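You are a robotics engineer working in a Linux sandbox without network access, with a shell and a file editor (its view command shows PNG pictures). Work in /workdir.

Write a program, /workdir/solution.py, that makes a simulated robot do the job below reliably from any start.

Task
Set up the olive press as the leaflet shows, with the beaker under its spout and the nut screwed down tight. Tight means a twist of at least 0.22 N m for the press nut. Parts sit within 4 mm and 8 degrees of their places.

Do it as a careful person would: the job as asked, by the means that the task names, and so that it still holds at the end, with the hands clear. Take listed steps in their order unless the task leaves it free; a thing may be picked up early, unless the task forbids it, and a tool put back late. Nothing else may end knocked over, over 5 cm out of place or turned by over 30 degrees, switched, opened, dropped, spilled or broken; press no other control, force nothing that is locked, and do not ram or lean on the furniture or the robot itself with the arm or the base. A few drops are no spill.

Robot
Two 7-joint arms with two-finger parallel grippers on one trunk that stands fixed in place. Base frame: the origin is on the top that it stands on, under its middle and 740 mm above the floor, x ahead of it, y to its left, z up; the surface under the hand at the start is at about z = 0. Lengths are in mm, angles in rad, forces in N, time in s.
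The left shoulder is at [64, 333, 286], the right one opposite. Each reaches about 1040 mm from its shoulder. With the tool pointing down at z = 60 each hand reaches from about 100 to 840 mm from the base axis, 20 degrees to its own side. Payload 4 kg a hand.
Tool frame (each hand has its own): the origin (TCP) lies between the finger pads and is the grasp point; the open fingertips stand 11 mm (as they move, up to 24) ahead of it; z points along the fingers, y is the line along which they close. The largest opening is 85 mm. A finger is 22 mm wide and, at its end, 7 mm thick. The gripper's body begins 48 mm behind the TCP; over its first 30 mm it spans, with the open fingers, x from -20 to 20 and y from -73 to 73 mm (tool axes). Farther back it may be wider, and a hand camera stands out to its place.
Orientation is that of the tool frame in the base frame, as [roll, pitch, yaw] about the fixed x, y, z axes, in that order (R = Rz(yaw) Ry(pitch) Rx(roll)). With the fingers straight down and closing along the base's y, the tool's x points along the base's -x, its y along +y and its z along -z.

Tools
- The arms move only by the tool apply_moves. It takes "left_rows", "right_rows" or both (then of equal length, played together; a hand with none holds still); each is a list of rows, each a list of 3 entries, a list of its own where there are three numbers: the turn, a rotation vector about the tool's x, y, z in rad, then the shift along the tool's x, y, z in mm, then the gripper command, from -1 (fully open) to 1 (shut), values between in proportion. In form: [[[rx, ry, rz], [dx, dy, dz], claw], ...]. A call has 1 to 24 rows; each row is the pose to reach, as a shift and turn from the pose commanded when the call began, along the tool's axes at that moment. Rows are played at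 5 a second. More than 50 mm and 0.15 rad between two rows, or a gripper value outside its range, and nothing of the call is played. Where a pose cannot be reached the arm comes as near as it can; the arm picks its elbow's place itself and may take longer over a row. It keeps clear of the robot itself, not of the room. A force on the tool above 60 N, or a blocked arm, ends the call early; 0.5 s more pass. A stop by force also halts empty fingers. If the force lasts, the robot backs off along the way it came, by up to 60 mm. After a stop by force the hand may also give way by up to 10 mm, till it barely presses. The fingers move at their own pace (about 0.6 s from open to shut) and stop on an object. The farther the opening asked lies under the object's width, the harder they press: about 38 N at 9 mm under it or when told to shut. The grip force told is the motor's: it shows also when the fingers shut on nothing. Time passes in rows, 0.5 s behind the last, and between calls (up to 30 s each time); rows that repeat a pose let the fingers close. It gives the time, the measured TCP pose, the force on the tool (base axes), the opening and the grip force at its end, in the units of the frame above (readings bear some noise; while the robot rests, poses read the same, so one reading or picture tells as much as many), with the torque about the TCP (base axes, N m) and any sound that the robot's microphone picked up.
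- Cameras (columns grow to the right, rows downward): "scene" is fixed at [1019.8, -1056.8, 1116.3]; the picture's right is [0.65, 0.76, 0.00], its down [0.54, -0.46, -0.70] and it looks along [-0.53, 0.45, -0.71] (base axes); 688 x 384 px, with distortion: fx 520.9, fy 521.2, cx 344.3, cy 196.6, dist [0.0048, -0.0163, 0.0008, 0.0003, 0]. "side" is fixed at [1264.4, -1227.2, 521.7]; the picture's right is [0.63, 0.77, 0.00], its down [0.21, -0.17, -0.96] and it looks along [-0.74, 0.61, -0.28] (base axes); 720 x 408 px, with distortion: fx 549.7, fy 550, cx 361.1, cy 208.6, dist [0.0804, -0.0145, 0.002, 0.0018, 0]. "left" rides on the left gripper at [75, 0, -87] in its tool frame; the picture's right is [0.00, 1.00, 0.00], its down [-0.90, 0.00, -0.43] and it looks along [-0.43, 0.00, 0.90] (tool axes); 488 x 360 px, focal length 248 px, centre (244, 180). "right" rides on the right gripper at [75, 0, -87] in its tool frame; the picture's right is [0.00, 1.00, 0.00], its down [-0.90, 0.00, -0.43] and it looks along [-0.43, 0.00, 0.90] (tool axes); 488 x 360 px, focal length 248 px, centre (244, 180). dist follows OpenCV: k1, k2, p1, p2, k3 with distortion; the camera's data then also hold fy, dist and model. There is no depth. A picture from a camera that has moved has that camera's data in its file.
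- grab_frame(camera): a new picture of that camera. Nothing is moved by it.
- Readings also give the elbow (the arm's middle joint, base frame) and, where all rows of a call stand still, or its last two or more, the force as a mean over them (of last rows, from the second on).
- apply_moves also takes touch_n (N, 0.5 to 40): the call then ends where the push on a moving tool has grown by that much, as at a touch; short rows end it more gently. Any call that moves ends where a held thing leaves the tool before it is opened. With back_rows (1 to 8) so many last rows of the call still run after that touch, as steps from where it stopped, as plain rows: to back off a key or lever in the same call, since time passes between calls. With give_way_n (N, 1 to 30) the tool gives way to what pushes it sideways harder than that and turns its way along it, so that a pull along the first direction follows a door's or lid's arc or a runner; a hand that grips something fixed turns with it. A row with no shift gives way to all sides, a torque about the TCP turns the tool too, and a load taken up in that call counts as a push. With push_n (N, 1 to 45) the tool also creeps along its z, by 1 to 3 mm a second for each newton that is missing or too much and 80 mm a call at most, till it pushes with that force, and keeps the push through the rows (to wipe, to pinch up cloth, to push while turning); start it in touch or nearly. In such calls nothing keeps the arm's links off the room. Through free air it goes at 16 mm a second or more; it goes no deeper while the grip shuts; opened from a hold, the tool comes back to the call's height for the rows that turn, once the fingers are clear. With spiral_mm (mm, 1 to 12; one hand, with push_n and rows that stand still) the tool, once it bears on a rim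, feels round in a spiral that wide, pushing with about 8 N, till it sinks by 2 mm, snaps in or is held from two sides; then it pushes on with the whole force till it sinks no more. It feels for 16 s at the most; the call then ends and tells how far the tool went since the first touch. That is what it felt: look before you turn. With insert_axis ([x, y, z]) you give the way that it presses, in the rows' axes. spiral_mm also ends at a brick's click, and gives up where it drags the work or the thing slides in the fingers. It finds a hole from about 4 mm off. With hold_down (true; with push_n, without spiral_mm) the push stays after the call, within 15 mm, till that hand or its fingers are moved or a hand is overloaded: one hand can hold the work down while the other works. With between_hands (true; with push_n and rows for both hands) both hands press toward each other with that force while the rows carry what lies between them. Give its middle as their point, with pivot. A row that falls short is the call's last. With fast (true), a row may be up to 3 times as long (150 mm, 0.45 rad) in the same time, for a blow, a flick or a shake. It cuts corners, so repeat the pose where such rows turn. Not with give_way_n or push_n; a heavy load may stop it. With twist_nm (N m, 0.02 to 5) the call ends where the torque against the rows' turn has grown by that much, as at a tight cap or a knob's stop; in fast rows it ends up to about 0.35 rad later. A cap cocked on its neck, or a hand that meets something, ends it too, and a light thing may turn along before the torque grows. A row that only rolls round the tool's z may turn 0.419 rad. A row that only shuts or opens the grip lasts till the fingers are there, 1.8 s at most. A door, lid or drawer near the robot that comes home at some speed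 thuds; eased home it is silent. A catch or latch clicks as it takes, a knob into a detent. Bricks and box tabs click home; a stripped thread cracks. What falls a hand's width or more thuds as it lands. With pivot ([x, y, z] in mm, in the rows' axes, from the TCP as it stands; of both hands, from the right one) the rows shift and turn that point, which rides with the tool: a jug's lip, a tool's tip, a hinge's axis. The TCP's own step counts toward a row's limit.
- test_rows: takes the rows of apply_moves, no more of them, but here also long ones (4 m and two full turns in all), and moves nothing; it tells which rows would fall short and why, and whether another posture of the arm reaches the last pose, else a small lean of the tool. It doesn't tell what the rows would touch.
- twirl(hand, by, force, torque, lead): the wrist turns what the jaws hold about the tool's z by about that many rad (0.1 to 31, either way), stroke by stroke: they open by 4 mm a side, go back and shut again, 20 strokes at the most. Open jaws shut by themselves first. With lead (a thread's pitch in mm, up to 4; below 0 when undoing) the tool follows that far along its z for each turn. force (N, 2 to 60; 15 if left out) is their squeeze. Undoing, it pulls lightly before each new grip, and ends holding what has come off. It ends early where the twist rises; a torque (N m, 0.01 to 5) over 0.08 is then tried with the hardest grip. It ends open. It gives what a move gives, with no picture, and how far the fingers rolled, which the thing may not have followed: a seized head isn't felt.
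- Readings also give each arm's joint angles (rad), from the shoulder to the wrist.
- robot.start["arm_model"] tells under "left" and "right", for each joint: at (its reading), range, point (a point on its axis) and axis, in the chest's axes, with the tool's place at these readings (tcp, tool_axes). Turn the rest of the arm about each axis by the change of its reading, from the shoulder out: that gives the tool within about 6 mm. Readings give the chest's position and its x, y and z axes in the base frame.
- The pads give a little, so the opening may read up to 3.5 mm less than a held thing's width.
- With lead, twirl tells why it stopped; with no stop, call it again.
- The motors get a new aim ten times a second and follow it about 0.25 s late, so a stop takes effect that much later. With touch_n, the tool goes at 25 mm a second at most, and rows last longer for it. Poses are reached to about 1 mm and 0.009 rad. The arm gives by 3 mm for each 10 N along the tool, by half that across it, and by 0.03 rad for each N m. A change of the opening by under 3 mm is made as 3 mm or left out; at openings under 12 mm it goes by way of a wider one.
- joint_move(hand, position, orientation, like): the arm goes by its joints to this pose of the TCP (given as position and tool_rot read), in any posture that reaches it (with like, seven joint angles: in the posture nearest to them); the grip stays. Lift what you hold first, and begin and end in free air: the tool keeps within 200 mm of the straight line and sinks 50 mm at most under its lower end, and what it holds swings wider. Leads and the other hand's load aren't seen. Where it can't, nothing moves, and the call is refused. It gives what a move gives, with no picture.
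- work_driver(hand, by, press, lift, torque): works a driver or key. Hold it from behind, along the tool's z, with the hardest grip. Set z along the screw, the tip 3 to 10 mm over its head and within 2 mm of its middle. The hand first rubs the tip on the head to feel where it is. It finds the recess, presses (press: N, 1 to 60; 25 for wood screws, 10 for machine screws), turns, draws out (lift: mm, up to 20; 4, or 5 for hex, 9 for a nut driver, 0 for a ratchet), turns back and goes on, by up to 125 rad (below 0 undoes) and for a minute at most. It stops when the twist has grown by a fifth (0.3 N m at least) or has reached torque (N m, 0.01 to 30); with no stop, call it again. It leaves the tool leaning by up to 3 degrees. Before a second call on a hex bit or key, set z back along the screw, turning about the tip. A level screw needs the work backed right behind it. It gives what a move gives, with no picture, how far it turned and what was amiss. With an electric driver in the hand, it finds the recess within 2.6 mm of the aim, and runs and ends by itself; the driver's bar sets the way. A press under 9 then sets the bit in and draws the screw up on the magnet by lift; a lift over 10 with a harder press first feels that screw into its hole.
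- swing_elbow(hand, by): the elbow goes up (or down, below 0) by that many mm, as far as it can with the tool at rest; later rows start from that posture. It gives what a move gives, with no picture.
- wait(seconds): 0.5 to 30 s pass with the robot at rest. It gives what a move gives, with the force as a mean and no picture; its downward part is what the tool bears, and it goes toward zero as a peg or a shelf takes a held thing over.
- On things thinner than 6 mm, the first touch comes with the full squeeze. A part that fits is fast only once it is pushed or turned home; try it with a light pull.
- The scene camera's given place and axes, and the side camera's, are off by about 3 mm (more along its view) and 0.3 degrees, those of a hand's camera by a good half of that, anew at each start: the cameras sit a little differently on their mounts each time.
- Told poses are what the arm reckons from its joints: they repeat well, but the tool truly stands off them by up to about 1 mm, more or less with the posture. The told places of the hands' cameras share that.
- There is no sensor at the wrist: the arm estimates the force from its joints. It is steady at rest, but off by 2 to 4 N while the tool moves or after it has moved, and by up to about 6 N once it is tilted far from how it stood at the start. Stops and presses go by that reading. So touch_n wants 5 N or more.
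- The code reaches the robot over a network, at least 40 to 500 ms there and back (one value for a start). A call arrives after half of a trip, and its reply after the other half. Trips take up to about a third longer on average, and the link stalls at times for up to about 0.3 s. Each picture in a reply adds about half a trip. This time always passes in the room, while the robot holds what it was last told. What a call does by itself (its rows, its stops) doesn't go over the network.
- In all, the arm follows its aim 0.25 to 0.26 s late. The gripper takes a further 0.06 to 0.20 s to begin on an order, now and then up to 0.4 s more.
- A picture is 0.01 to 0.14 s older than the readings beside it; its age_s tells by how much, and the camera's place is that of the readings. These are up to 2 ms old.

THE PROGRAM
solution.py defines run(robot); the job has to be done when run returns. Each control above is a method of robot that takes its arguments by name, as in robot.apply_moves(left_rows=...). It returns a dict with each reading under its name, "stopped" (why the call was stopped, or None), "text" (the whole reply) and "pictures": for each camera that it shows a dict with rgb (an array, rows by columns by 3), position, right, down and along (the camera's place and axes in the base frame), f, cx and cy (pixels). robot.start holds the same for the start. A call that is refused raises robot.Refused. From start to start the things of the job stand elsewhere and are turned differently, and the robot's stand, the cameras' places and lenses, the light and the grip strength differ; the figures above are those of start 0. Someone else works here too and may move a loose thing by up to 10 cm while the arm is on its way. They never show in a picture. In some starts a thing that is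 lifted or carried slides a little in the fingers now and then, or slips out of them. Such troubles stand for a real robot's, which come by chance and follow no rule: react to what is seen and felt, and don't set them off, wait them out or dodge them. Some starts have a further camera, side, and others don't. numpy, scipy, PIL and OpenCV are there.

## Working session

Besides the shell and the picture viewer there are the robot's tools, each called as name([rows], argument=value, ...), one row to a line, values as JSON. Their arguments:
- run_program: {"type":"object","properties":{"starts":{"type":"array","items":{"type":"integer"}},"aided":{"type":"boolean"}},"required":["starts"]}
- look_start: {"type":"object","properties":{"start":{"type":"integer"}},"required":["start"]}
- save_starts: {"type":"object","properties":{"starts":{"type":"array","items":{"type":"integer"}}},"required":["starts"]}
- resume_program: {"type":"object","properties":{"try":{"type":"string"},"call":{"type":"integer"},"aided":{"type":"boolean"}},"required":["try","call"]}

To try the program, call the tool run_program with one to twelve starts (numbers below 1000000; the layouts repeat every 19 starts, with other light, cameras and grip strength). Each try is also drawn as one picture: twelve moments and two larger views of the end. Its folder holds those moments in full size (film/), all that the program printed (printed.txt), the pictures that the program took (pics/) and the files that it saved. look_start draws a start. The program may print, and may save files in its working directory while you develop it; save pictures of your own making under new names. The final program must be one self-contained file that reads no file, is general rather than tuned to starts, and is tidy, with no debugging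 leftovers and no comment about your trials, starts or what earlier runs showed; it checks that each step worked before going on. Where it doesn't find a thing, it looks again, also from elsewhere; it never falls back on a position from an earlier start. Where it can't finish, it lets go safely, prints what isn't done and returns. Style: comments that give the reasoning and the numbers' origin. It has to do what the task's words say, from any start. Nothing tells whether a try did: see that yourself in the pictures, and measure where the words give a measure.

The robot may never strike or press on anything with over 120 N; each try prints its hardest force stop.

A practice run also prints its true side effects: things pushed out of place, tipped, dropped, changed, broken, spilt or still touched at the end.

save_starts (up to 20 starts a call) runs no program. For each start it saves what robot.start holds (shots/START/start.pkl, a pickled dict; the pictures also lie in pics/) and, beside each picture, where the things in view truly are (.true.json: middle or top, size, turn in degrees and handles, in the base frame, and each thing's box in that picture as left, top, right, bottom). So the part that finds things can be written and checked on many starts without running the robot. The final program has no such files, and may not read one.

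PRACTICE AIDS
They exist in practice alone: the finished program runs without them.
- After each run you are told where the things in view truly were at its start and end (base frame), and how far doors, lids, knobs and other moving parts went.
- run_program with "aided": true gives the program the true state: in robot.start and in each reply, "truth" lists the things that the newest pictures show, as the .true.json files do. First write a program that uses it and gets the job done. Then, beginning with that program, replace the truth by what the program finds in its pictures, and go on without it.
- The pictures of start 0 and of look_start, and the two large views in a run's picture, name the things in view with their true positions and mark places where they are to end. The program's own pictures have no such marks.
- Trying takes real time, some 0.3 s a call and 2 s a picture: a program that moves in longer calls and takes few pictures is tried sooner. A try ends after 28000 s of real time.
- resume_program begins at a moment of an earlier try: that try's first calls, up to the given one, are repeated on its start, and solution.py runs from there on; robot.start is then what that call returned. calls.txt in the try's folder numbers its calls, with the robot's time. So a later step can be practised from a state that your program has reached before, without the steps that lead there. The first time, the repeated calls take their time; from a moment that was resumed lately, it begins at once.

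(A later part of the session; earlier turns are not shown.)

```bash
cd /workdir && cat src/a_geom.py src/b_vision.py
```

```text
"""Sets up the olive press as its leaflet shows.

The parts are found with the hand cameras: a plan view of each is matched against the picture, and
its edges are then fitted in 3D. Every part is looked at again before it is picked, measured in the
fingers before it is set down, and measured once more where it lies. Grasps, and the arm that makes
them, are chosen by the room that the hand has at both ends of the carry.

Lengths are in mm, forces in N, angles in degrees unless they come from or go to the robot.
A pose is a 4 x 4 matrix in the base frame.
"""
import itertools
from collections import Counter
from contextlib import suppress
from dataclasses import dataclass
from functools import cache, cached_property

import cv2
import numpy as np
from numpy.linalg import inv, norm
from scipy.spatial import KDTree
from scipy.spatial.distance import cdist
from scipy.spatial.transform import Rotation


# ------------------------------------------------------------------------------------------ poses

def shift(x=0.0, y=0.0, z=0.0):
    pose = np.eye(4)
    pose[:3, 3] = x, y, z
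    return pose


def screw(motion):
    """The pose for a shift (mm) and a rotation vector (rad), given as six numbers."""
    pose = shift(*motion[:3])
    pose[:3, :3] = Rotation.from_rotvec(motion[3:]).as_matrix()
    return pose


def unscrew(pose):
    return np.r_[pose[:3, 3], Rotation.from_matrix(pose[:3, :3]).as_rotvec()]


def turn(axis, degrees):
    return screw(np.r_[0, 0, 0, np.eye(3)['xyz'.index(axis)] * np.radians(degrees)])


def moved(pose, points):
    return points @ pose[:3, :3].T + pose[:3, 3]


def wrap(degrees):
    return (degrees + 180) % 360 - 180


def bearing(vector):
    return np.degrees(np.arctan2(vector[1], vector[0]))


def apart(a, b):
    """Distance and angle between two poses."""
    motion = unscrew(inv(a) @ b)
    return norm(motion[:3]), np.degrees(norm(motion[3:]))


def tilt(pose):
    return np.degrees(np.arccos(np.clip(pose[2, 2], -1, 1)))


def pointing_down(heading, lean=0.0):
    """The tool with its camera side toward heading. A lean above 0 raises the camera side."""
    return turn('z', heading) @ turn('x', 180) @ turn('y', lean)


FROM_ABOVE = turn('x', 180) @ shift(z=-1e4)     # into the frame of an eye far above


# ----------------------------------------------------------------------------------------- shapes

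def prism(corners, bottom, top, pose=np.eye(4), hub=None):
    """Corners run anticlockwise and are all in sight of hub. Returns points and triangles."""
    corners = np.array(corners, float)
    hub = corners.mean(0) if hub is None else hub
    n = len(corners)
    points = np.vstack([np.c_[corners, np.full(n, bottom)], np.c_[corners, np.full(n, top)],
                        [[*hub, bottom], [*hub, top]]])
    i = np.arange(n)
    j, low = (i + 1) % n, np.full(n, 2 * n)
    faces = [(i, j, j + n), (i, j + n, i + n), (j, i, low), (i + n, j + n, low + 1)]
    return moved(pose, points), np.vstack([np.column_stack(face) for face in faces])


def box(x0, x1, y0, y1, z0, z1, pose=np.eye(4)):
    return prism([(x0, y0), (x1, y0), (x1, y1), (x0, y1)], z0, z1, pose)


def lathe(profile, sides=48, pose=np.eye(4)):
    """Turns an anticlockwise profile of (radius, z) about z. Returns points and triangles."""
    radius, z = np.array(profile, float).T
    radius = np.maximum(radius, 1e-3) * (1 + (np.pi / sides) ** 2 / 3)  # keeps the mean radius
    angle = np.arange(sides) * 2 * np.pi / sides
    points = np.stack([np.outer(radius, np.cos(angle)), np.outer(radius, np.sin(angle)),
                       np.outer(z, np.ones(sides))], -1).reshape(-1, 3)
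    ring, i = np.mgrid[:len(z), :sides].reshape(2, -1)
    a, b, j = ring * sides, (ring + 1) % len(z) * sides, (i + 1) % sides
    return moved(pose, points), np.vstack([np.c_[a + i, a + j, b + j], np.c_[a + i, b + j, b + i]])


def tube(inner, outer, bottom, top, sides=32, pose=np.eye(4)):
    return lathe([(inner, bottom), (outer, bottom), (outer, top), (inner, top)], sides, pose)


def merged(solids):
    starts = np.cumsum([0] + [len(points) for points, _ in solids])
    return (np.vstack([points for points, _ in solids]),
            np.vstack([faces + start for (_, faces), start in zip(solids, starts)]))


class Mesh:
    """Closed solids, with their edges for matching and points on their skin for keeping clear."""

    def __init__(self, solids):
        self.points, self.faces = merged(solids)
        self.middle = (self.points.min(0) + self.points.max(0)) / 2
        self.radius = norm(self.points - self.middle, axis=1).max()
        a, b, c = self.points[self.faces].transpose(1, 0, 2)
        cross = np.cross(b - a, c - a)
        self.areas = norm(cross, axis=1) / 2
        self.normals = cross / (2 * self.areas[:, None] + 1e-12)
        # Each edge of a closed solid belongs to two triangles, which sorting puts side by side.
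        ends = np.sort(self.faces[:, [0, 1, 1, 2, 2, 0]].reshape(-1, 2), axis=1)
        order = np.lexsort(ends.T)
        self.edges, self.sides = ends[order[::2]], order.reshape(-1, 2) // 3
        self.sharp = np.einsum('ij,ij->i', *self.normals[self.sides.T]) < 0.75  # bends by over 40

    @cached_property
    def skin(self):
        """Things come closest at their edges, so those get a point every 1.5 mm, faces far fewer."""
        rim, _ = along(self.points[self.edges[self.sharp]], 1.5)
        random = np.random.default_rng(0)
        chosen = random.choice(len(self.faces), int(self.areas.sum() / 30), p=self.areas / self.areas.sum())
        mix = random.dirichlet([1, 1, 1], len(chosen))
        return np.vstack([rim, np.einsum('ij,ijk->ik', mix, self.points[self.faces[chosen]])])

    @cached_property
    def plan(self):
        """Points on the edges that show from straight above, and their directions."""
        points, directions = along(self.contour(FROM_ABOVE), 2.0)
        shown = ~hidden(points, self.front(FROM_ABOVE)) & (abs(directions[:, 2]) < 0.9)
        return moved(inv(FROM_ABOVE), points[shown]), directions[shown] @ FROM_ABOVE[:3, :3]

    def foot(self, pose):
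        """The height of its lowest point."""
        return moved(pose, self.points)[:, 2].min()

    def facing(self, pose):
        """Which triangles face an eye at the origin when the mesh stands at pose."""
        return np.einsum('ij,ij->i', self.normals, self.points[self.faces[:, 0]] - inv(pose)[:3, 3]) < 0

    def front(self, pose):
        return moved(pose, self.points)[self.faces[self.facing(pose)]]

    def contour(self, pose):
        """The lines of its silhouette and of the sharp edges that face that eye."""
        one, other = self.facing(pose)[self.sides.T]
        return moved(pose, self.points)[self.edges[(one != other) | one & self.sharp]]


def hidden(points, triangles):
    """Which points lie behind any of the triangles, for an eye at the origin that these face."""
    a, b, c = triangles.transpose(1, 0, 2)
    normal = np.cross(b - a, c - a)
    behind = points @ normal.T < np.einsum('ij,ij->i', normal, a) - 0.15 * norm(normal, axis=1)
    for start, end in ((a, b), (b, c), (c, a)):
        behind &= points @ np.cross(start, end).T <= 0
    return behind.any(1)


def along(lines, spacing, lengths=None):
    """Evenly spaced points on lines (n x 2 x 3), and the direction of the line at each."""
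    spans = lines[:, 1] - lines[:, 0]
    lengths = norm(spans, axis=1) if lengths is None else lengths
    ends = np.cumsum(lengths)
    marks = np.arange(spacing / 2, lengths.sum(), spacing)
    line = np.minimum(np.searchsorted(ends, marks), len(lines) - 1)
    points = lines[line, 1] - spans[line] * ((ends[line] - marks) / lengths[line])[:, None]
    return points, spans[line] / norm(spans[line], axis=1, keepdims=True)


# The sizes below were measured in close pictures of the parts. Each part has its origin on its
# underside: halves on the axis of the whole, with their body toward +x, others in their middle.

TABLE = (-40.0, 530.0, -1000.0, 350.0)    # x and y of the table's top, as far as parts are sought
BOARD_TOP, TRAY_FLOOR, SPINDLE_TOP = 15.3, 75.4, 216.5
BEAKER_RING = 128.4         # from the spindle to the middle of the ring under the spout
STAVE = 19.4                # degrees from one stave of the basket to the next
LUG = (12.0, 82.5, 68.0)    # the mouth of a basket half's lug
STAPLE_DEPTH = 26.0         # how far a staple's legs go into the lugs, or into the sockets of its rest


def press_solids():
    """The origin is on the table under the spindle, with x toward the spout."""
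    tray = [(0, 70), (92, 70), (92, 83), (89, 83), (89, TRAY_FLOOR), (0, TRAY_FLOOR)]
    spindle = [(0, TRAY_FLOOR), (6.8, TRAY_FLOOR), (6.8, 211), (5.1, SPINDLE_TOP), (0, SPINDLE_TOP)]
    return ([box(-100, 185, -105, 105, 0, BOARD_TOP), lathe(tray, 64), lathe(spindle, 16),
             tube(29, 33, BOARD_TOP, BOARD_TOP + 0.1, pose=shift(BEAKER_RING)),
             box(91, 113.5, -10.5, 10.5, 68, 77)]
            + [box(74.5, 80.5, -6, 6, TRAY_FLOOR, 82, turn('z', a)) for a in (0, 55, 125, 180, 235, 305)]
            + [box(-2, 2, y - 5, y + 5, TRAY_FLOOR, 82) for y in (-68, 68)])


def mat_solids():
    """A ring of 21 to 57 mm radius and 23 mm height, its edges rounded by 3 mm."""
    corners = [(54, 3, -90), (54, 20, 0), (24, 20, 90), (24, 3, 180)]
    return [lathe([(r + 3 * np.cos(a), z + 3 * np.sin(a)) for r, z, start in corners
                   for a in np.radians(start + np.arange(0, 91, 30))], 36)]


def basket_solids():
    staves = [prism([(64, -9.7), (71.5, -11), (71.5, 11), (64, 9.7)], 0, 80, turn('z', STAVE * i))
              for i in range(-4, 5)]
    return staves + [tube(4.8, 7.2, 40, LUG[2], 16, shift(LUG[0], y)) for y in (-LUG[1], LUG[1])]


def staple_solids():
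    """Its head measures 34 x 8 x 18, but the rounded edges show a little inside that."""
    leg = [(0, 0), (0.8, 0), (2, 2.5), (2, 28.3), (0, 28.3)]
    return [lathe(leg, 12, shift(x)) for x in (-LUG[0], LUG[0])] + [box(-16.7, 16.7, -3.7, 3.7, 28.3, 45.7)]


def rest_solids():
    return [box(-26, 26, -50, 50, 0, 11)] + [tube(4.5, 8.8, 11, 40, 16, shift(x, y))
                                             for x in (-12, 12) for y in (-28, 28)]


def plate_solids():
    rim = [(61 * np.cos(a), 61 * np.sin(a)) for a in np.radians(np.linspace(-88.4, 88.4, 25))]
    notch = [(1.7, 9.4), (7, 9.4), (10, 4), (10, -4), (7, -9.4), (1.7, -9.4)]
    return [prism(rim + notch, 0, 12, hub=(14, 0)), box(25, 49, -3.6, 3.6, 12, 32)]


def nut_solids():
    ball = [(8 * np.cos(a), 58.5 + 8 * np.sin(a)) for a in np.radians(np.linspace(-55, 90, 7))]
    return [tube(7.4, 17, 0, 22)] + [lathe([(0, 16), (4.5, 16)] + ball, 12, shift(z=13) @ turn('y', a))
                                     for a in (-90, 90)]


SHEET = turn('z', 90) @ turn('x', 60)   # the leaflet leans back by 30 degrees; x is across, y up it


def leaflet_solids():
    """The origin is the middle of its foot. Its twelve frames and its plan count as edges too."""
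    frames = [(103 * i, 103 * i + 103, 90 * j + 7, 90 * j + 97) for i in range(-2, 2) for j in range(3)]
    return ([box(-214, 214, 0, 312, -2, 0, SHEET), box(128, 179, 14, 83, 0.1, 0.2, SHEET)]
            + [box(*frame, 0, 0.1, SHEET) for frame in frames])


def hand_boxes(opening):
    """The hand as boxes (x0, x1, y0, y1, z0, z1) in the tool frame, for the side y > 0."""
    # The fingers swing on links of 57.5 mm, so their tips go from 11 to 24 mm ahead as they shut.
    tip = tip_ahead(opening)
    face = opening / 2
    return np.array([
        (-11, 11, face, face + 7.5, tip - 40, tip),                 # pad
        (-7.5, 7.5, face, face + 13, tip - 40, tip - 8),            # rib behind the pad
        (-19.5, 19.5, face, face + 15, -48, tip - 39),              # knuckle
        (-13.5, 13.5, face, face + 32, -48, tip - 40),              # outer link, in three steps
        (-13.5, 13.5, 0, min(face + 48, 73), -64, -48),
        (-13.5, 13.5, 0, 64 + opening / 9, -100, -64),
        (-20, 20, 0, max(face + 15, 42), -78, -48),                 # palm
        (-32, 32, 0, 42, -105, -78),
        (-46, 46, 0, 46, -340, -105),                               # wrist
        (-56, -33, 0, 17, -122, -84),                               # plug
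        (30, 98, 0, 16, -130, -84),                                 # camera on its bracket
        (35, 83, 0, 46, -170, -140)])                               # the wrist's own camera


def tip_ahead(opening):
    return np.sqrt(57.5 ** 2 - (opening / 2 - 5.65) ** 2) - 33


def hand_solids(boxes):
    return [box(x0, x1, *sorted((side * y0, side * y1)), z0, z1)
            for x0, x1, y0, y1, z0, z1 in boxes for side in (-1, 1)]


@dataclass(eq=False)
class Kind:
    name: str
    mesh: Mesh
    period: float   # it looks the same again after this turn; 0 if it is round
    colour: object  # a hue in degrees as Picture.likeness reckons it, 'dark' or 'grey'
    spots: list     # points on top of it that show this colour
    doubles: tuple = ()     # turns after which most of its edges match again
    rolls: tuple = (0,)     # turns about its x that leave it as it was


def around(radius, z):
    return [(radius, 0, z), (0, radius, z), (-radius, 0, z), (0, -radius, z)]


PRESS = Kind('press', Mesh(press_solids()), 360, 8, around(45, TRAY_FLOOR))
LEAFLET = Kind('leaflet', Mesh(leaflet_solids()), 360, 42,
               moved(SHEET, np.array([(137, 26, 0), (170, 26, 0), (45, 26, 0), (84, 41, 0)])))
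REST = Kind('staple rest', Mesh(rest_solids()), 180, 45, [(21, 0, 11), (-21, 0, 11), (0, 45, 11), (0, -45, 11)])
BEAKER = Kind('beaker', Mesh([lathe([(0, 0), (23, 0), (26, 3), (28, 46), (25, 46), (24, 4), (0, 4)])]),
              0, 'grey', around(26.5, 46))
MAT = Kind('mat', Mesh(mat_solids()), 0, 71, around(39, 23), rolls=(0, 180))
BASKET = Kind('basket half', Mesh(basket_solids()), 360, 52, [(68, 0, 80), (36, 57, 80), (36, -57, 80)], (-STAVE, STAVE))
STAPLE = Kind('staple', Mesh(staple_solids()), 180, 'grey', [(0, 0, 46), (10, 0, 46), (-10, 0, 46)])
PLATE = Kind('half plate', Mesh(plate_solids()), 360, 42, [(16, 0, 12), (15, 42, 12), (15, -42, 12)])
BLOCK = Kind('block', Mesh([box(-42, 42, -12, 12, 0, 24)]), 180, 60, [(0, 0, 24), (34, 0, 24), (-34, 0, 24)],
             rolls=(0, 90, 180, 270))
DISC = Kind('thrust disc', Mesh([lathe([(8, 0), (38, 0), (38, 6), (16, 6), (16, 18), (8, 18)])]),
            0, 8, around(29, 6))
NUT = Kind('nut', Mesh(nut_solids()), 180, 'dark', [(0, 12, 22), (0, -12, 22), (58, 0, 19), (-58, 0, 19)])

# --------------------------------------------------------------------------------------- pictures

# Where a hand camera is meant to sit in the tool frame: it looks 25.5 degrees toward the fingers.
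MOUNT = shift(75, 0, -87) @ turn('y', -25.5) @ turn('z', 90)
# How far it may sit off that: across and along its view (mm), then about these axes (rad).
MOUNT_SPREAD = np.array([1, 1, 2.5, 0.002, 0.002, 0.002])
# Edges of the open hand that stand out against any background, in the tool frame, for y > 0.
< truncated lines 325-352 >
...         corners = self.project(screens)
            near = (corners.max(1) > pixels[shown].min(0)) & (corners.min(1) < pixels[shown].max(0))
            shown[shown] = ~hidden(points[shown], screens[near.all(1)])
        return shown

    def mask(self, triangles):
        """The pixels that the triangles cover (camera's frame)."""
        mask = np.zeros(self.size[::-1], np.uint8)
        for corners in self.project(triangles[(triangles[..., 2] > 5).all(1)]):
            cv2.fillConvexPoly(mask, corners.round().astype(np.int32), 1)
        return mask

    def outline(self, mesh, pose, screens):
        """Points on those edges of mesh that should show, and their directions (camera's frame)."""
        lines = mesh.contour(pose)
        lines = lines[(lines[..., 2] > 20).all(1)]
        lengths = norm(np.diff(self.project(lines), axis=1)[:, 0], axis=1)
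        points, directions = along(lines, max(2.5, lengths.sum() / 1500), lengths)
        shown = self.shows(points, np.vstack([mesh.front(pose), self.hand, *screens]))
        return points[shown], directions[shown]

    def normals(self, points, directions):
        way = self.project(points + 0.01 * directions) - self.project(points)
        return way[:, ::-1] * [1, -1] / (norm(way, axis=1, keepdims=True) + 1e-12)

    def contrast(self, pixels, normals, offsets):
        """The change of colour across an edge, at half-pixel offsets along each normal."""
        offsets = np.r_[offsets[0] - 0.5, offsets, offsets[-1] + 0.5]
        colours = 0
        for aside in (-1, 0, 1):
            where = (pixels + aside * normals[:, ::-1] * [-1, 1])[:, None] + normals[:, None] * offsets[:, None]
            colours += cv2.remap(self.image, where.astype(np.float32), None, cv2.INTER_CUBIC,
                                 borderMode=cv2.BORDER_REPLICATE) / 3
        return norm(colours[:, 2:] - colours[:, :-2], axis=2)

    def likeness(self, colour):
        """For each pixel, from 0 to 1, how well it has that colour."""
        hue, chroma, brightness = self.colours
        if colour == 'dark':
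            return np.interp(brightness, [0.5, 0.8], [1, 0])
        if colour == 'grey':
            warmth = chroma * np.cos(np.radians(hue - 45))      # beside a tan table, grey looks blue
            return np.interp(warmth, [0.05, 0.1], [1, 0]) * np.interp(brightness, [0.25, 0.4], [0, 1])
        # Glare takes away chroma, and it moves a red far more than a brown or a yellow.
        slack = 25 if colour < 20 else 9
        return np.interp(abs(hue - colour), [slack, slack + 12], [1, 0]) * np.interp(chroma, [0.03, 0.06], [0, 1])

    @cached_property
    def colours(self):
        """Hue, chroma and brightness, with the grey of the table taken for white."""
        rgb = cv2.GaussianBlur(self.rgb.astype(np.float32), (0, 0), 0.8) + 1
        greyish = (rgb.max(2) > 50) & (rgb.min(2) > 0.7 * rgb.max(2))
        rgb /= np.median(rgb[greyish], axis=0) if greyish.any() else 128
        warm, yellow = (-np.diff(rgb, axis=2) / rgb.sum(2, keepdims=True)).transpose(2, 0, 1)
        return np.degrees(np.arctan2(yellow, warm)), np.hypot(warm, yellow), rgb.max(2)

    @cached_property
    def edges(self):
        """For each pixel, how surely an edge runs through it, and its bearing if it is a level one."""
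        dx, dy = (cv2.Sobel(self.image, cv2.CV_32F, *order) / 8 for order in ((1, 0), (0, 1)))
        xx, xy, yy = (dx * dx).sum(2), (dx * dy).sum(2), (dy * dy).sum(2)
        strength = np.sqrt(xx + yy)
        sure = strength / (strength + 6) * (strength > 0.7 * cv2.dilate(strength, np.ones((3, 3))))
        # The edge and the eye span a plane, which holds just one level direction.
        angle = np.arctan2(2 * xy, xx - yy) / 2
        u, v = (np.mgrid[:self.size[1], :self.size[0]][::-1] - self.middle[:, None, None]) / self.focus
        plane = np.dstack([np.cos(angle), np.sin(angle), -u * np.cos(angle) - v * np.sin(angle)])
        return sure, bearing((plane @ self.eye[:3, :3].T).transpose(2, 0, 1)) + 90

    def ridges(self, mm, wanted=1):
        """For each bearing, how surely one of the wanted edges lies within mm of a pixel."""
        sure, level = self.edges[0] * wanted, self.edges[1]
        radius = max(1, round(mm * self.focus / self.eye[2, 3]))
        disc = cv2.getStructuringElement(cv2.MORPH_ELLIPSE, (2 * radius + 1,) * 2)
        return np.array([cv2.GaussianBlur(cv2.dilate(sure * (abs(wrap(2 * (level - b))) < 40), disc), (0, 0), 0.35 * mm)
                         for b in np.arange(DIRECTIONS) * 180 / DIRECTIONS])

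    def pixels(self, places, offsets):
        """Rows and columns of each place plus each offset. Those outside the picture fall on its rim."""
        places, offsets = moved(inv(self.eye), places).T, (offsets @ self.eye[:3, :3]).T
        x, y, z = places.astype(np.float32)[:, :, None] + offsets.astype(np.float32)[:, None]
        scale = self.focus / np.maximum(z, 1)
        return tuple(np.clip((side * scale + float(middle + 0.5)).astype(np.int32), 0, size - 1)
                     for side, middle, size in zip((y, x), self.middle[::-1], self.size[::-1]))

    def guesses(self, kind, count):
        """The likeliest poses of kind standing on the table, found on a grid of 3 mm."""
        anchor = np.array(kind.spots[0], float)
        points, directions = kind.mesh.plan
        near = np.flatnonzero(norm((points - anchor)[:, :2], axis=1) < 150)
        near = near[np.linspace(0, len(near) - 1, 60).astype(int)]
        points, bearings = points[near] - anchor, bearing(directions[near].T)
        paint = np.pad(self.likeness(kind.colour)[1:-1, 1:-1], 1)
        grid = np.mgrid[TABLE[0]:TABLE[1]:3, TABLE[2]:TABLE[3]:3, :1].reshape(3, -1).T + [0, 0, anchor[2]]
        grid = grid[paint[self.pixels(grid, np.zeros((1, 3)))][:, 0] > 0.3]
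        found, ridges = [], self.ridges(2)
        for yaw in np.arange(0, max(kind.period, 1), min(4, 300 / norm(points, axis=1).max())):    # steps of 5 mm at most
            spin = turn('z', yaw)
            hues = paint[self.pixels(grid, moved(spin, kind.spots - anchor))].mean(1)
            places, hues = grid[hues > 0.45], hues[hues > 0.45]
            bins = np.round((bearings + yaw) * DIRECTIONS / 180).astype(int) % DIRECTIONS
            # A fifth of the points weeds out most places before all of them are tried.
            for some, keep in ((slice(0, None, 5), 300), (slice(None), 20 if kind.period else 300)):
                rows, columns = self.pixels(places, moved(spin, points[some]))
                scores = ridges[bins[some], rows, columns].mean(1) * (1 + hues)
                best = np.argsort(-scores)[:keep]
                places, hues = places[best], hues[best]
            found += [(score, place, yaw) for score, place in zip(scores[best], places - moved(spin, anchor))]
        found.sort(key=lambda entry: -entry[0])
        poses = []
        for score, place, yaw in found:
            if len(poses) == count or score < 0.5:
                break
            if all(norm(place - pose[:3, 3]) > 20 for pose in poses):
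                poses.append(shift(*place) @ turn('z', yaw))
        return poses


def cube(steps):
    return np.mgrid[-steps:steps + 1, -steps:steps + 1, -steps:steps + 1].reshape(3, -1).T


def tumble(mesh, spot, views):
    """The best scores and poses for mesh lying any way up near spot. Each view is (picture, wanted edges).

    Random attitudes are each tried on a grid of places, and the best breed more on ever finer grids.
    """
    random, mm = np.random.default_rng(0), mesh.radius / 8

    def best(attitude, places):
        lines = moved(inv(FROM_ABOVE), mesh.contour(FROM_ABOVE @ attitude @ shift(*-mesh.middle)))
        lengths = norm((lines[:, 1] - lines[:, 0])[:, :2], axis=1)
        points, directions = along(lines, lengths.sum() / 36, lengths)
        places[:, 2] = np.maximum(places[:, 2], -lines[..., 2].min())       # it cannot lie in the table
        for some, keep in ((slice(0, None, 4), 40), (slice(None), 1)):
            scores = 0
            for (picture, _), ridge in zip(views, ridges):
                bearings = bearing(np.cross(spot - picture.eye[:3, 3], directions[some]).T) + 90
                bins = np.round(bearings * DIRECTIONS / 180).astype(int) % DIRECTIONS
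                scores += ridge[(bins, *picture.pixels(places, points[some]))].mean(1) / len(views)
            places = places[np.argsort(-scores)[:keep]]
        return scores.max() * lengths.sum() ** 0.3, attitude, places[0]     # a short outline is met by chance

    tries = [(screw(np.r_[0, 0, 0, way]), spot + mm * (1.2 * cube(4) + [0, 0, 2]))
             for way in Rotation.random(1200, random).as_rotvec()]
    for keep, offspring, degrees in (60, 10, 9), (25, 16, 5), (8, 20, 2.5), (5, 0, 0):
        ridges, kept = [picture.ridges(max(mm, 1.5), wanted) for picture, wanted in views], []
        for entry in sorted(itertools.starmap(best, tries), key=lambda entry: -entry[0]):
            if len(kept) < keep and all(apart(entry[1], other[1])[1] > 18 for other in kept):
                kept.append(entry)
        mm *= 0.6
        tries = [(screw(np.r_[0, 0, 0, random.normal(0, np.radians(degrees), 3) * (i > 0)]) @ attitude, place + mm * cube(2))
                 for _, attitude, place in kept for i in range(offspring)]
    return [(score, shift(*place) @ attitude @ shift(*-mesh.middle)) for score, attitude, place in kept]


def fit(views, spread):
    """Finds the change of some numbers that lays model edges on the edges in pictures.

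    Each view is (picture, place, marks): place(change) is a pose in the camera's frame, and
    marks(pose) gives the edge points and directions to look for. spread tells how far each number
    may be off. Returns the change, and the share of points that met an edge.
    """
    random = np.random.default_rng(0)
    change, spread = np.zeros(len(spread)), np.array(spread, float)
    for reach in (None, 2.5, 1.5, 1.5):
        seen = []
        for picture, place, marks in views:
            pose = place(change * spread)
            points, directions = marks(pose)
            pixels, normals = picture.project(points), picture.normals(points, directions)
            nudged = [moved(place((change + step) * spread) @ inv(pose), points) for step in 1e-3 * np.eye(len(spread))]
            seen.append((picture, pixels, normals, 1e3 * ((picture.project(np.array(nudged)) - pixels) * normals).sum(2).T))
        slopes = np.vstack([entry[3] for entry in seen])
        if len(slopes) < 12:
            return change * spread, 0.0
        span = reach or np.clip(np.ceil(2.5 * norm(slopes, axis=1).max()), 3, 60)
        offsets = np.arange(-span - 0.5, span + 0.6, 0.5)
        contrast = np.vstack([picture.contrast(pixels, normals, offsets) for picture, pixels, normals, _ in seen if len(pixels)])
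        before, here, after = contrast[:, :-2], contrast[:, 1:-1], contrast[:, 2:]
        peaks = here * ((here >= before) & (here > after) & (here > 4))     # 4 is above the grain
        offsets, each = offsets[1:-1], np.arange(len(slopes))
        if reach is None:
            # First a random search that narrows step by step, so as not to cling to a wrong edge.
            sure = (peaks / (peaks + 10)).astype(np.float32)
            for width in (1, 0.6, 0.35, 0.2, 0.1):
                blur = max(1.5, width * span / 4)
                tent = np.max([np.roll(sure, k, 1) * (1 - abs(k) / 2 / blur) for k in range(-int(2 * blur), int(2 * blur) + 1)], axis=0)
                tries = change + width * np.vstack([0 * change, random.normal(size=(1200, len(spread)))])
                cells = np.clip(2 * (tries @ slopes.T + span) + 0.5, 0, len(offsets) - 1).astype(int)
                change = tries[np.argmax(tent[each, cells].mean(1) - 0.004 * (tries ** 2).sum(1))]
            continue
        # Then least squares on the nearest edges, placed between pixels by a parabola.
        best = np.argmax(np.sqrt(peaks) * np.exp(-(offsets / reach) ** 2), axis=1)
        met = peaks[each, best] > 0
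        low, top, high = before[each, best], here[each, best], after[each, best]
        miss = offsets[best] + met * (low - high) / (4 * np.minimum(low - 2 * top + high, -1e-6))
        step = np.zeros(len(spread))
        for _ in range(3):
            # Neighbouring points err alike, so each counts as good to a pixel only.
            weighted = slopes.T * (met / (1 + ((miss - slopes @ step) / (0.3 * reach)) ** 2))
            step = np.linalg.solve(weighted @ slopes + np.eye(len(spread)), weighted @ miss - change)
        change = change + step
    return change * spread, np.mean(met & (abs(miss - slopes @ step) < 1))


def match(mesh, pose, pictures, spread, others=(), pivot=None):
    """Fits mesh near pose. spread counts along and about the axes of pivot, in mm and degrees.

    others are (mesh, pose) of things that may hide it. Returns the pose and the share met.
    """
    pivot = pose if pivot is None else pivot

    def place(change):
        return pivot @ screw(change) @ inv(pivot) @ pose

    def view(picture):
        eye = inv(picture.eye)
        screens = [other.front(eye @ where) for other, where in others]
        return picture, lambda change: eye @ place(change), lambda at: picture.outline(mesh, at, screens)

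    change, share = fit([view(picture) for picture in pictures], np.r_[spread[:3], np.radians(spread[3:])])
    return place(change), share


def track(mesh, pose, pictures, spreads, others, pivot=None):
    """Fits mesh with a narrow spread, then with a wide one, which counts only if it meets clearly more edges."""
    narrow, wide = spreads
    near = match(mesh, pose, pictures, narrow, others, pivot)
    far = near[0], 0
    for spread in wide, wide, wide, narrow:
        far = max(far, match(mesh, far[0], pictures, spread, others, pivot), key=lambda result: result[1])
    return far if far[1] > near[1] + 0.06 else near


def calibrate(pictures, press=None):
    """Where a camera truly sits on its hand, from its open fingers and from views of the press.

    Returns the mount, the pose of the press as this arm reckons it, and the share of edges met.
    """
    points, directions = along(np.vstack([FINGER_LINES, FINGER_LINES * [1, -1, 1]]), 1.0)

    def mount(change):
        return MOUNT @ screw(change[:6])

    def view(picture):
        return (picture, lambda change: inv(picture.tool @ mount(change)) @ press @ screw(change[6:]),
                lambda at: picture.outline(PRESS.mesh, at, []))

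    views = [(picture, lambda change: inv(mount(change)), lambda at: (moved(at, points), directions @ at[:3, :3].T))
             for picture in pictures]
    if press is None:
        change, share = fit(views, MOUNT_SPREAD)
        return mount(change), None, share
    change, share = fit(views + [view(picture) for picture in pictures], np.r_[MOUNT_SPREAD, 2, 2, 1, 0.002, 0.002, 0.02])
    return mount(change), press @ screw(change[6:]), share
```

```bash
cd /workdir && sed -n 1,40p src/b_vision.py; cat src/c_arm.py src/e_grasp.py
```

```text
# --------------------------------------------------------------------------------------- pictures

# Where a hand camera is meant to sit in the tool frame: it looks 25.5 degrees toward the fingers.
MOUNT = shift(75, 0, -87) @ turn('y', -25.5) @ turn('z', 90)
# How far it may sit off that: across and along its view (mm), then about these axes (rad).
MOUNT_SPREAD = np.array([1, 1, 2.5, 0.002, 0.002, 0.002])
# Edges of the open hand that stand out against any background, in the tool frame, for y > 0.
FINGER_LINES = np.array([
    [(12.38, 43.37, 5.10), (11.93, 49.73, 5.75)], [(7.41, 41.47, 7.57), (-5.92, 41.59, 7.55)],
    [(-7.43, 41.29, 5.59), (-7.19, 40.95, -25.31)], [(9.84, 53.59, -3.28), (9.99, 53.68, -22.85)],
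    [(10.07, 59.18, -34.31), (10.68, 64.58, -36.94)], [(12.91, 7.52, -50.58), (13.07, 14.34, -50.65)],
    [(14.74, 49.76, -31.12), (15.09, 51.38, -32.63)]])
DIRECTIONS = 12     # edges are sorted into so many bearings


class Picture:
    def __init__(self, shot, tool, mount, opening):
        self.tool, self.eye = tool, tool @ mount
        self.rgb, self.focus = shot['rgb'], shot['f']
        self.middle = np.array([shot['cx'], shot['cy']]) - 0.5
        self.size = np.array(self.rgb.shape[1::-1])
        # The square root evens out the contrast of edges in light and in shade.
        self.image = cv2.GaussianBlur(16 * np.sqrt(self.rgb.astype(np.float32)), (0, 0), 0.6)
        self.hand = Mesh(hand_solids(hand_boxes(opening)[:8] + [-1, 1, -0.3, 1, -1, 1])).front(inv(mount))

    def project(self, points):
        """The pixels of points given in the camera's frame."""
        return points[..., :2] / np.maximum(points[..., 2:], 1e-3) * self.focus + self.middle

    def shows(self, points, screens):
        """Which of the points lie in the picture and behind none of the triangles (camera's frame)."""
        pixels = self.project(points)
        shown = ((pixels > 3) & (pixels < self.size - 4)).all(1)
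        if shown.any():
            corners = self.project(screens)
            near = (corners.max(1) > pixels[shown].min(0)) & (corners.min(1) < pixels[shown].max(0))
            shown[shown] = ~hidden(points[shown], screens[near.all(1)])
        return shown

    def mask(self, triangles):
# ------------------------------------------------------------------------------------------- arms

WIDEST, EMPTY = 85.3, 1.5   # the opening reads about 0 on nothing, and about 4 on the thinnest thing held
CAMERA = np.array([75.0, 0.0, -87.0])                   # in the tool frame
SIGHT = np.array([-0.174, 0.0, 0.985])                  # to the middle of what the fingers leave free
UPPER_ARM, FOREARM, HAND = 421.0, 314.0, 310.0          # between the joints of arm_model
LOWEST = 100.0      # an empty hand travels no lower: the tallest loose part stands 80 mm high
RECLINE = 27.0      # an upper arm that leans back no farther keeps its elbow some 50 mm off the wall
TOUCH = 9.0         # the force estimate wanders by up to 6 N while the arm moves


class Setback(Exception):
    """A step did not go as planned."""


def viewing(point, distance, attitude):
    """The tool pose with that attitude from which the camera has point in free sight."""
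    return shift(*(point - moved(attitude, CAMERA + distance * SIGHT))) @ attitude


def between(start, end, part):
    return start @ screw(unscrew(inv(start) @ end) * part)


class Arm:
    def __init__(self, robot, name):
        self.robot, self.name = robot, name
        model = robot.start['arm_model'][name]
        self.shoulder = np.add(robot.start['chest position'], [*model['point'][0][:2], 0])
        # The two arms are mirror images, so their last joints count in opposite senses.
        self.sense = -np.sign(np.dot(model['axis'][6], model['tool_axes'][2]))
        self.offset = np.eye(4)     # brings this arm's readings in line with the other's
        self.mount = MOUNT
        self.claw = -1.0
        self.read(robot.start)

    def read(self, reply):
        told = shift(*reply[self.name + '_position'])
        told[:3, :3] = Rotation.from_euler('xyz', reply[self.name + '_tool_rot']).as_matrix()
        self.pose = self.offset @ told
        self.opening = reply[self.name + '_gripper_width']
        self.force = np.array(reply[self.name + '_wrist_force'])
        self.joints = np.array(reply[self.name + '_joint angles'])
        self.stopped = reply.get('stopped')

    def frame(self, pose):
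        """With the elbow up: the span from shoulder to wrist, its direction, and that of the forearm."""
        reach = moved(pose, np.array([0, 0, -HAND])) - self.shoulder
        span, ahead = norm(reach), reach / norm(reach)
        up = np.array([0, 0, 1]) - ahead * ahead[2]
        cos = np.clip((span ** 2 + FOREARM ** 2 - UPPER_ARM ** 2) / (2 * span * FOREARM), -1, 1)
        return span, ahead, cos * ahead - np.sqrt(1 - cos ** 2) * up / norm(up)

    def posture(self, pose):
        """That span, the wrist's bend and its roll, and how far the upper arm leans forward."""
        span, ahead, forearm = self.frame(pose)
        upper, forearm = span * ahead - FOREARM * forearm, forearm @ pose[:3, :3]
        slant = bearing([upper[2], upper[:2] @ ahead[:2] / norm(ahead[:2])])
        return span, np.degrees(np.arccos(np.clip(forearm[2], -1, 1))), bearing(forearm), slant

    def ease(self, pose):
        """How far the pose is from the joints' ends, a straight wrist and the wall, in about degrees."""
        span, bend, roll, _ = self.posture(pose)
        return min((span - 250) / 3, (722 - span) / 3, bend - 16, 114 - bend, 168 - abs(roll), self.leeway(pose))

    def leeway(self, pose):
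        """How far the elbow is from the wall, and the hand from getting behind the shoulder, in about degrees."""
        return min(2 * (RECLINE + self.posture(pose)[3]), 112 - abs(bearing(self.frame(pose)[1])))

    def rows(self, poses):
        rows, last = [], np.zeros(3)
        for pose in poses:
            motion = unscrew(inv(self.pose) @ pose)
            short_way = motion[3:]
            long_way = short_way * (1 - 2 * np.pi / max(norm(short_way), 1e-9))
            last = min(short_way, long_way, key=lambda way: norm(way - last))
            rows.append([last.tolist(), motion[:3].tolist(), self.claw])
        return {self.name + '_rows': rows}

    def can_follow(self, *legs):
        """Asks the robot, which knows where it would meet itself, but not the wall. It takes 24 rows."""
        if min(map(self.leeway, sum(legs, []))) < min(0, self.leeway(self.pose) - 2):
            return False
        poses = [leg[i] for leg in legs
                 for i in np.unique(np.linspace(0, len(leg) - 1, 24 // len(legs)).round().astype(int))]
        try:
            return 'fall short' not in self.robot.test_rows(**self.rows(poses))['text']
        except self.robot.Refused:
            return False

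    def move(self, poses, pace=45.0, **guard):
        """Goes through the poses at pace mm a row. Tells whether it got there without a stop."""
        steps = []
        for start, end in zip([self.pose] + poses, poses):
            distance, angle = apart(start, end)
            count = int(max(distance / pace, angle / min(8, pace / 4))) + 1
            steps += [between(start, end, (i + 1) / count) for i in range(count)]
        for first in range(0, len(steps), 24):
            self.read(self.robot.apply_moves(**self.rows(steps[first:first + 24]), **guard))
            if self.stopped or apart(self.pose, steps[:first + 24][-1])[0] > 15:
                return False
        return True

    def go(self, poses, pace=45.0, **guard):
        """A move that has to arrive."""
        if not self.move(poses, pace, **guard) or apart(self.pose, poses[-1])[0] > 10:
            raise Setback(f'the {self.name} arm did not arrive ({self.stopped})')

    def travel(self, poses, pace=45.0):
        """A long move through free air.

        Left alone, the elbow would wander toward the wall behind, and an upright upper arm would
        spin until the first joint is at its end. Both show as a twist of the third joint.
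        """
        for first in range(0, len(poses), 5):
            self.go(poses[first:first + 5], pace)
            if abs(self.joints[2]) > (0.5 if self.joints[1] > -0.4 else 0.25):
                self.untwist()

    def untwist(self):
        """Brings the elbow straight above the line from shoulder to wrist, with the tool in its place."""
        _, ahead, forearm = self.frame(self.pose)
        _, bend, roll, slant = self.posture(self.pose)
        hinge, wrist = np.cross([0, 0, 1], ahead), np.cross(forearm, self.pose[:3, 2])
        twist = bearing([hinge @ wrist, np.cross(hinge, wrist) @ forearm])
        like = np.radians([self.sense * bearing(ahead), slant, 0,
                           np.degrees(self.joints[3]), -self.sense * twist, bend, self.sense * np.clip(self.nearest(roll), -170, 170)])
        told = inv(self.offset) @ self.pose
        with suppress(self.robot.Refused):      # then the twist is what keeps the arm off the robot
            self.read(self.robot.joint_move(hand=self.name, position=told[:3, 3].tolist(), like=like.tolist(),
                                            orientation=Rotation.from_matrix(told[:3, :3]).as_euler('xyz').tolist()))

    def nearest(self, roll):
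        """That roll of the wrist, give or take the full turn that brings it next to the present one."""
        told = self.sense * np.degrees(self.joints[6])
        return told + wrap(roll - told)

    def grip(self, opening):
        self.claw = float(np.clip(1 - 2 * opening / WIDEST, -1, 1))
        self.read(self.robot.apply_moves(**self.rows([self.pose])))

    def picture(self):
        self.read(self.robot.wait(seconds=0.5))     # the arm settles by up to 1.4 mm after a move
        shot = self.robot.grab_frame(camera=self.name)['pictures'][self.name]
        return Picture(shot, self.pose, self.mount, self.opening)

    def route(self, start, end, body, obstacles, lowest):
        """Poses from start straight up, round the arm's own base and straight down to end.

        body holds points of the hand and its load in the tool frame. They keep above lowest and pass
        over the obstacles by 20 mm, but go no higher than needed.
        """
        a, b = start[:3, 3] - self.shoulder, end[:3, 3] - self.shoulder
        swing = wrap(bearing(b) - bearing(a))
        # The last joint cannot go all the way round: turn the way that keeps it within its range.
        roll = self.posture(start)[2]
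        roll = self.nearest(roll) if start is self.pose else roll
        expected = swing + self.posture(end)[2] - roll
        spin = expected + wrap(bearing(end[:, 1]) - bearing(start[:, 1]) - expected)
        tip = unscrew(inv(turn('z', spin) @ start) @ end) * [0, 0, 0, 1, 1, 1]
        parts = np.linspace(0, 1, int(max(norm(b - a) / 40, abs(spin) / 8, np.degrees(norm(tip)) / 8)) + 2)
        tall = obstacles[obstacles[:, 2] > lowest - 20]

        def arc(bulge):
            poses, lifts = [], []
            for part in parts:
                radius = np.interp(part, [0, 1], [norm(a[:2]), norm(b[:2])]) + bulge * np.sin(np.pi * part)
                pose = turn('z', spin * part) @ start @ screw(tip * part)
                pose[:3, 3] = self.shoulder + moved(turn('z', bearing(a) + swing * part),
                                                    np.array([radius, 0, a[2] + (b[2] - a[2]) * part]))
                points = moved(pose, body)
                under = np.where(cdist(points[:, :2], tall[:, :2]) < 25, tall[:, 2] + 20, 0)
                lifts.append(max(0, (under.max(1, initial=lowest) - points[:, 2]).max()))
                poses.append(pose)
            heights = np.array([pose[2, 3] for pose in poses]) + lifts
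            # One rise and one descent, each a pose early, as the arm cuts corners.
            heights = np.minimum(np.maximum.accumulate(heights), np.maximum.accumulate(heights[::-1])[::-1])
            heights = np.max([heights, np.r_[heights[1:], 0], np.r_[0, heights[:-1]]], axis=0)
            return [shift(z=z - pose[2, 3]) @ pose for pose, z in zip(poses, heights)]

        # A leaning hand that turns near the base or at full stretch needs a wider or closer arc.
        arcs = [arc(0)]
        if min(map(self.ease, arcs[0][1:-1]), default=0) < 0:
            arcs += [arc(bulge) for bulge in (70, 140, -70, -140)]
        return max(arcs, key=lambda poses: min(map(self.ease, poses[1:-1]), default=0)) + [end]


# ----------------------------------------------------------------------------------------- grasps

@dataclass(eq=False)
class Grasp:
    tool: np.ndarray    # in the part's frame
    width: float
    slack: float        # how far each finger stands off the part on the way in
    cost: float

    @property
    def opening(self):
        return self.width + 2 * self.slack

    @property
    def release(self):
        return max(self.width + 4, 14)      # the gripper does not go straight to less than 12 mm


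def pinch(place, heading, lean, width, slack=7.0, cost=0.0):
    """A grasp with the ends of the pads over place, and their lowest corner at its height."""
    rise = 11 * (np.cos(np.radians(lean)) + abs(np.sin(np.radians(lean))))
    tool = place @ shift(z=rise) @ pointing_down(heading, lean) @ shift(z=11 - tip_ahead(width))
    return Grasp(tool, width, slack, cost + abs(lean) / 60)


# A hand that stands upright beside the spindle meets it with its links, so most grasps lean.
GRASPS = {
    BEAKER: [pinch(shift(z=24), 0, lean, 56) for lean in (0, 20)],
    # The inner pad bears on its edges in the mat's hole, 15 mm from the middle, and any more lean would
    # wedge the mat out. The hand clears the spindle best if that stands 33 degrees off the pads' line.
    MAT: [pinch(turn('z', 33 * side) @ shift(36.2, 0, 4.5), 90 * side * camera, 30 * camera, 41.6, slack=6)
          for side in (-1, 1) for camera in (-1, 1)],
    # The inner finger has to stay above the mats, which end 34 mm under the rim.
    BASKET: [pinch(turn('z', STAVE * stave) @ shift(67.7, 0, 55), heading, lean, 7.5, cost=0.6 * abs(stave))
             for stave in range(-2, 3) for heading in (-90, 90) for lean in (20, 32, 45)],
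    # The higher the camera, the less it sees of the staple's legs.
    STAPLE: [pinch(shift(0, y, 32), 90, lean, 34, slack=6, cost=lean / 20) for y in (-3, 0, 3) for lean in (-15, 0, 15, 30)],
    PLATE: [pinch(shift(x, 0, 15), heading, lean, 7.2) for x in (37, 41) for heading in (0, 180) for lean in (-11, 0, 11)],
    # Off the block's middle, the inner finger finds room between the spindle and a plate's fin.
    # Where the block has come to lie too close to these, it is taken by the 4 mm that stand above the fin.
    BLOCK: [pinch(shift(x, 0, 12), 0, lean, 24, slack=6) for x in (-15.5, 15.5) for lean in (-25, 25, 38)]
           + [pinch(shift(x, 0, 20.6), 0, lean, 24, cost=3) for x in (-32, 32) for lean in (-6, 6)],
    DISC: [pinch(shift(z=8), 0, 0, 32)],
    NUT: [pinch(shift(z=4), 0, 0, 34)],
}


# Where a part that has fallen over can be held: a frame with its y across the pads, and the width.
ACROSS, UPWARD = turn('z', 90), turn('x', 90)
BACK = 45.0     # from so far back along its fingers, a pad's length, the hand comes to such a part
PINCHES = {
    BEAKER: [(shift(z=24), 55)],
    MAT: [(shift(39, 0, 11.5) @ ACROSS, 36), (shift(44, 0, 11.5) @ UPWARD, 23)],
    # An end stave with its lug, the stave next to that by the rim, or from rim to foot.
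    BASKET: [(turn('z', side * STAVE * stave + 90) @ shift(3 * side, -radius, z), width) for side in (-1, 1)
             for stave, radius, z, width in ((4, 77.2, 56, 26.4), (3, 67.7, 68, 7.5))] + [(shift(62, 0, 40) @ UPWARD, 80)],
    # Lying, its head is only 8 mm high, so just the corners of the pads get at it.
    STAPLE: [(shift(0, y, z) @ ACROSS, 34) for y, z in ((12.5, 38), (6, 38), (0, 33))] + [(shift(8, 0, 38), 8)],
    PLATE: [(shift(31.4, 0, 6) @ ACROSS, 59)] + [(shift(20, y, 6) @ UPWARD, 12) for y in (-42, 42)],
    BLOCK: [(shift(x, 0, 12) @ frame, 24) for x in (0, 25) for frame in (shift(), UPWARD)],
    DISC: [(shift(z=2), 76), (shift(28, 0, 3) @ UPWARD, 6)],
    NUT: [(shift(z=6), 34), (shift(z=16), 34), (shift(z=11) @ UPWARD, 22)]}
# Inside the basket there is mostly room for no more than a pinch at one leg of a lying staple.
BY_A_LEG = [pinch(shift(x, -2.3, z) @ inv(UPWARD), heading, lean, 4, slack=5, cost=5)
            for x in (-12, 12) for z in (8, 15) for heading in (-90, 90) for lean in range(-36, 37, 12)]


@cache
def rescues(kind):
    """Each pinch from all sides that the part itself leaves open to the hand."""
    found, aloft = BY_A_LEG.copy() if kind is STAPLE else [], shift(z=500)
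    for (frame, width), heading, lean in itertools.product(PINCHES[kind], (0, 180), range(0, 360, 15)):
        tool = frame @ pointing_down(heading, lean) @ shift(z=11 - tip_ahead(width))
        found.append(Grasp(tool, width, min(5, (WIDEST - width) / 2), 2))
    return [grasp for grasp in found if room(aloft @ grasp.tool, grasp.opening, moved(aloft, kind.mesh.skin)) > 1]


def alike(pose, period):
    """The poses in which a part with that period looks just as it does at pose."""
    return [pose @ turn('z', angle) for angle in np.arange(0, 360, period or 15)]


def room(tool, opening, cloud):
    """The least distance from the hand to the points or the table, below 0 where they enter it."""
    boxes = hand_boxes(opening)
    points = moved(inv(tool), cloud)
    points[:, 1] = abs(points[:, 1])
    points = points[(abs(points[:, 0]) < 115) & (points[:, 1] < 90) & (points[:, 2] < 40)]
    beyond = np.maximum(boxes[:, None, ::2] - points, points - boxes[:, None, 1::2])
    distances = norm(np.maximum(beyond, 0), axis=2) + np.minimum(beyond.max(2), 0)
    # The table's height is known far better than the place of anything on it.
    return min(distances.min(initial=20), 3 * moved(tool, merged(hand_solids(boxes))[0])[:, 2].min())


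@dataclass(eq=False)
class Plan:
    arm: Arm
    thing: Thing
    grasp: Grasp
    opening: float
    spin: np.ndarray            # which of the thing's like poses the grasp counts from
    goal: np.ndarray
    merit: float
    origin: np.ndarray = None   # where the thing was taken from
    held: np.ndarray = None     # its pose in the tool frame while it is in the fingers

    @property
    def pick(self):
        return self.thing.pose @ self.spin @ self.grasp.tool

    @property
    def place(self):
        return self.goal @ self.grasp.tool

    def clear(self, tool):
        """From where the hand comes to tool: from above the part, or along its fingers if that has fallen over."""
        usual = self.grasp in GRASPS[self.thing.kind]
        return shift(*32 * self.thing.pose[:3, 2]) @ tool if usual else tool @ shift(z=-BACK)


def plans(scene, arms, things, goals):
    """The ways to bring one of the things to one of the goals."""
    kind = things[0].kind
    level = kind.mesh.foot(goals[0])
    clearing = SPINDLE_TOP + 25 - level if level > 50 else LOWEST

    def near(thing, pose):
        cloud = scene.cloud(thing)
        return cloud[norm(cloud[:, :2] - pose[:2, 3], axis=1) < 380]

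    def best(arm, grasp, poses, rise, merit, least=-3):
        poses = [pose for pose in poses if pose[2] @ grasp.tool[:, 2] < -0.3]      # the hand comes from above
        eases = [min(arm.ease(shift(z=z) @ pose @ grasp.tool) for z in (0, rise)) for pose in poses]
        rated = [(merit(pose @ grasp.tool), np.interp(ease, [2, 12, 25], [0, 2.5, 3]), pose)
                 for pose, ease in zip(poses, eases) if ease > 2]
        # The hand's boxes are a little larger than the hand, and a loose neighbour gives way.
        return sorted([(a + b, pose) for a, b, pose in rated if a > least], key=lambda entry: -entry[0])[:2]

    for thing in things:
        here, there, starts = near(thing, thing.pose), near(thing, goals[0]), alike(thing.pose, kind.period)
        # A makeshift grasp only serves to stand a part up. A staple cannot stand, so it goes straight in.
        makeshifts = rescues(kind) if tilt(thing.pose) > 10 and (level < 5 or kind is STAPLE) else []
        makeshifts = [grasp for grasp in makeshifts if level < 5 or grasp not in BY_A_LEG]
        cramped = kind.mesh.foot(thing.pose) > 50       # in the press, where nothing should give way
        for arm, grasp in itertools.product(arms, GRASPS[kind] + makeshifts):
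            opening = grasp.release if cramped else grasp.opening
            backs = [shift(z=z) for z in ((0,) if grasp in GRASPS[kind] else (0, -BACK))]
            picks = best(arm, grasp, starts, LOWEST, least=-1 if cramped else -3, merit=lambda tool: np.interp(
                min(room(tool @ back, opening, here) for back in backs), [-30, 3, 12], [-30, 3, 6]))
            places = picks and best(arm, grasp, goals, clearing, lambda tool: min(room(tool, grasp.release, there), 5))
            for (a, start), (b, goal) in itertools.product(picks, places):
                yield Plan(arm, thing, grasp, opening, inv(thing.pose) @ start, goal, a + b - grasp.cost)
```

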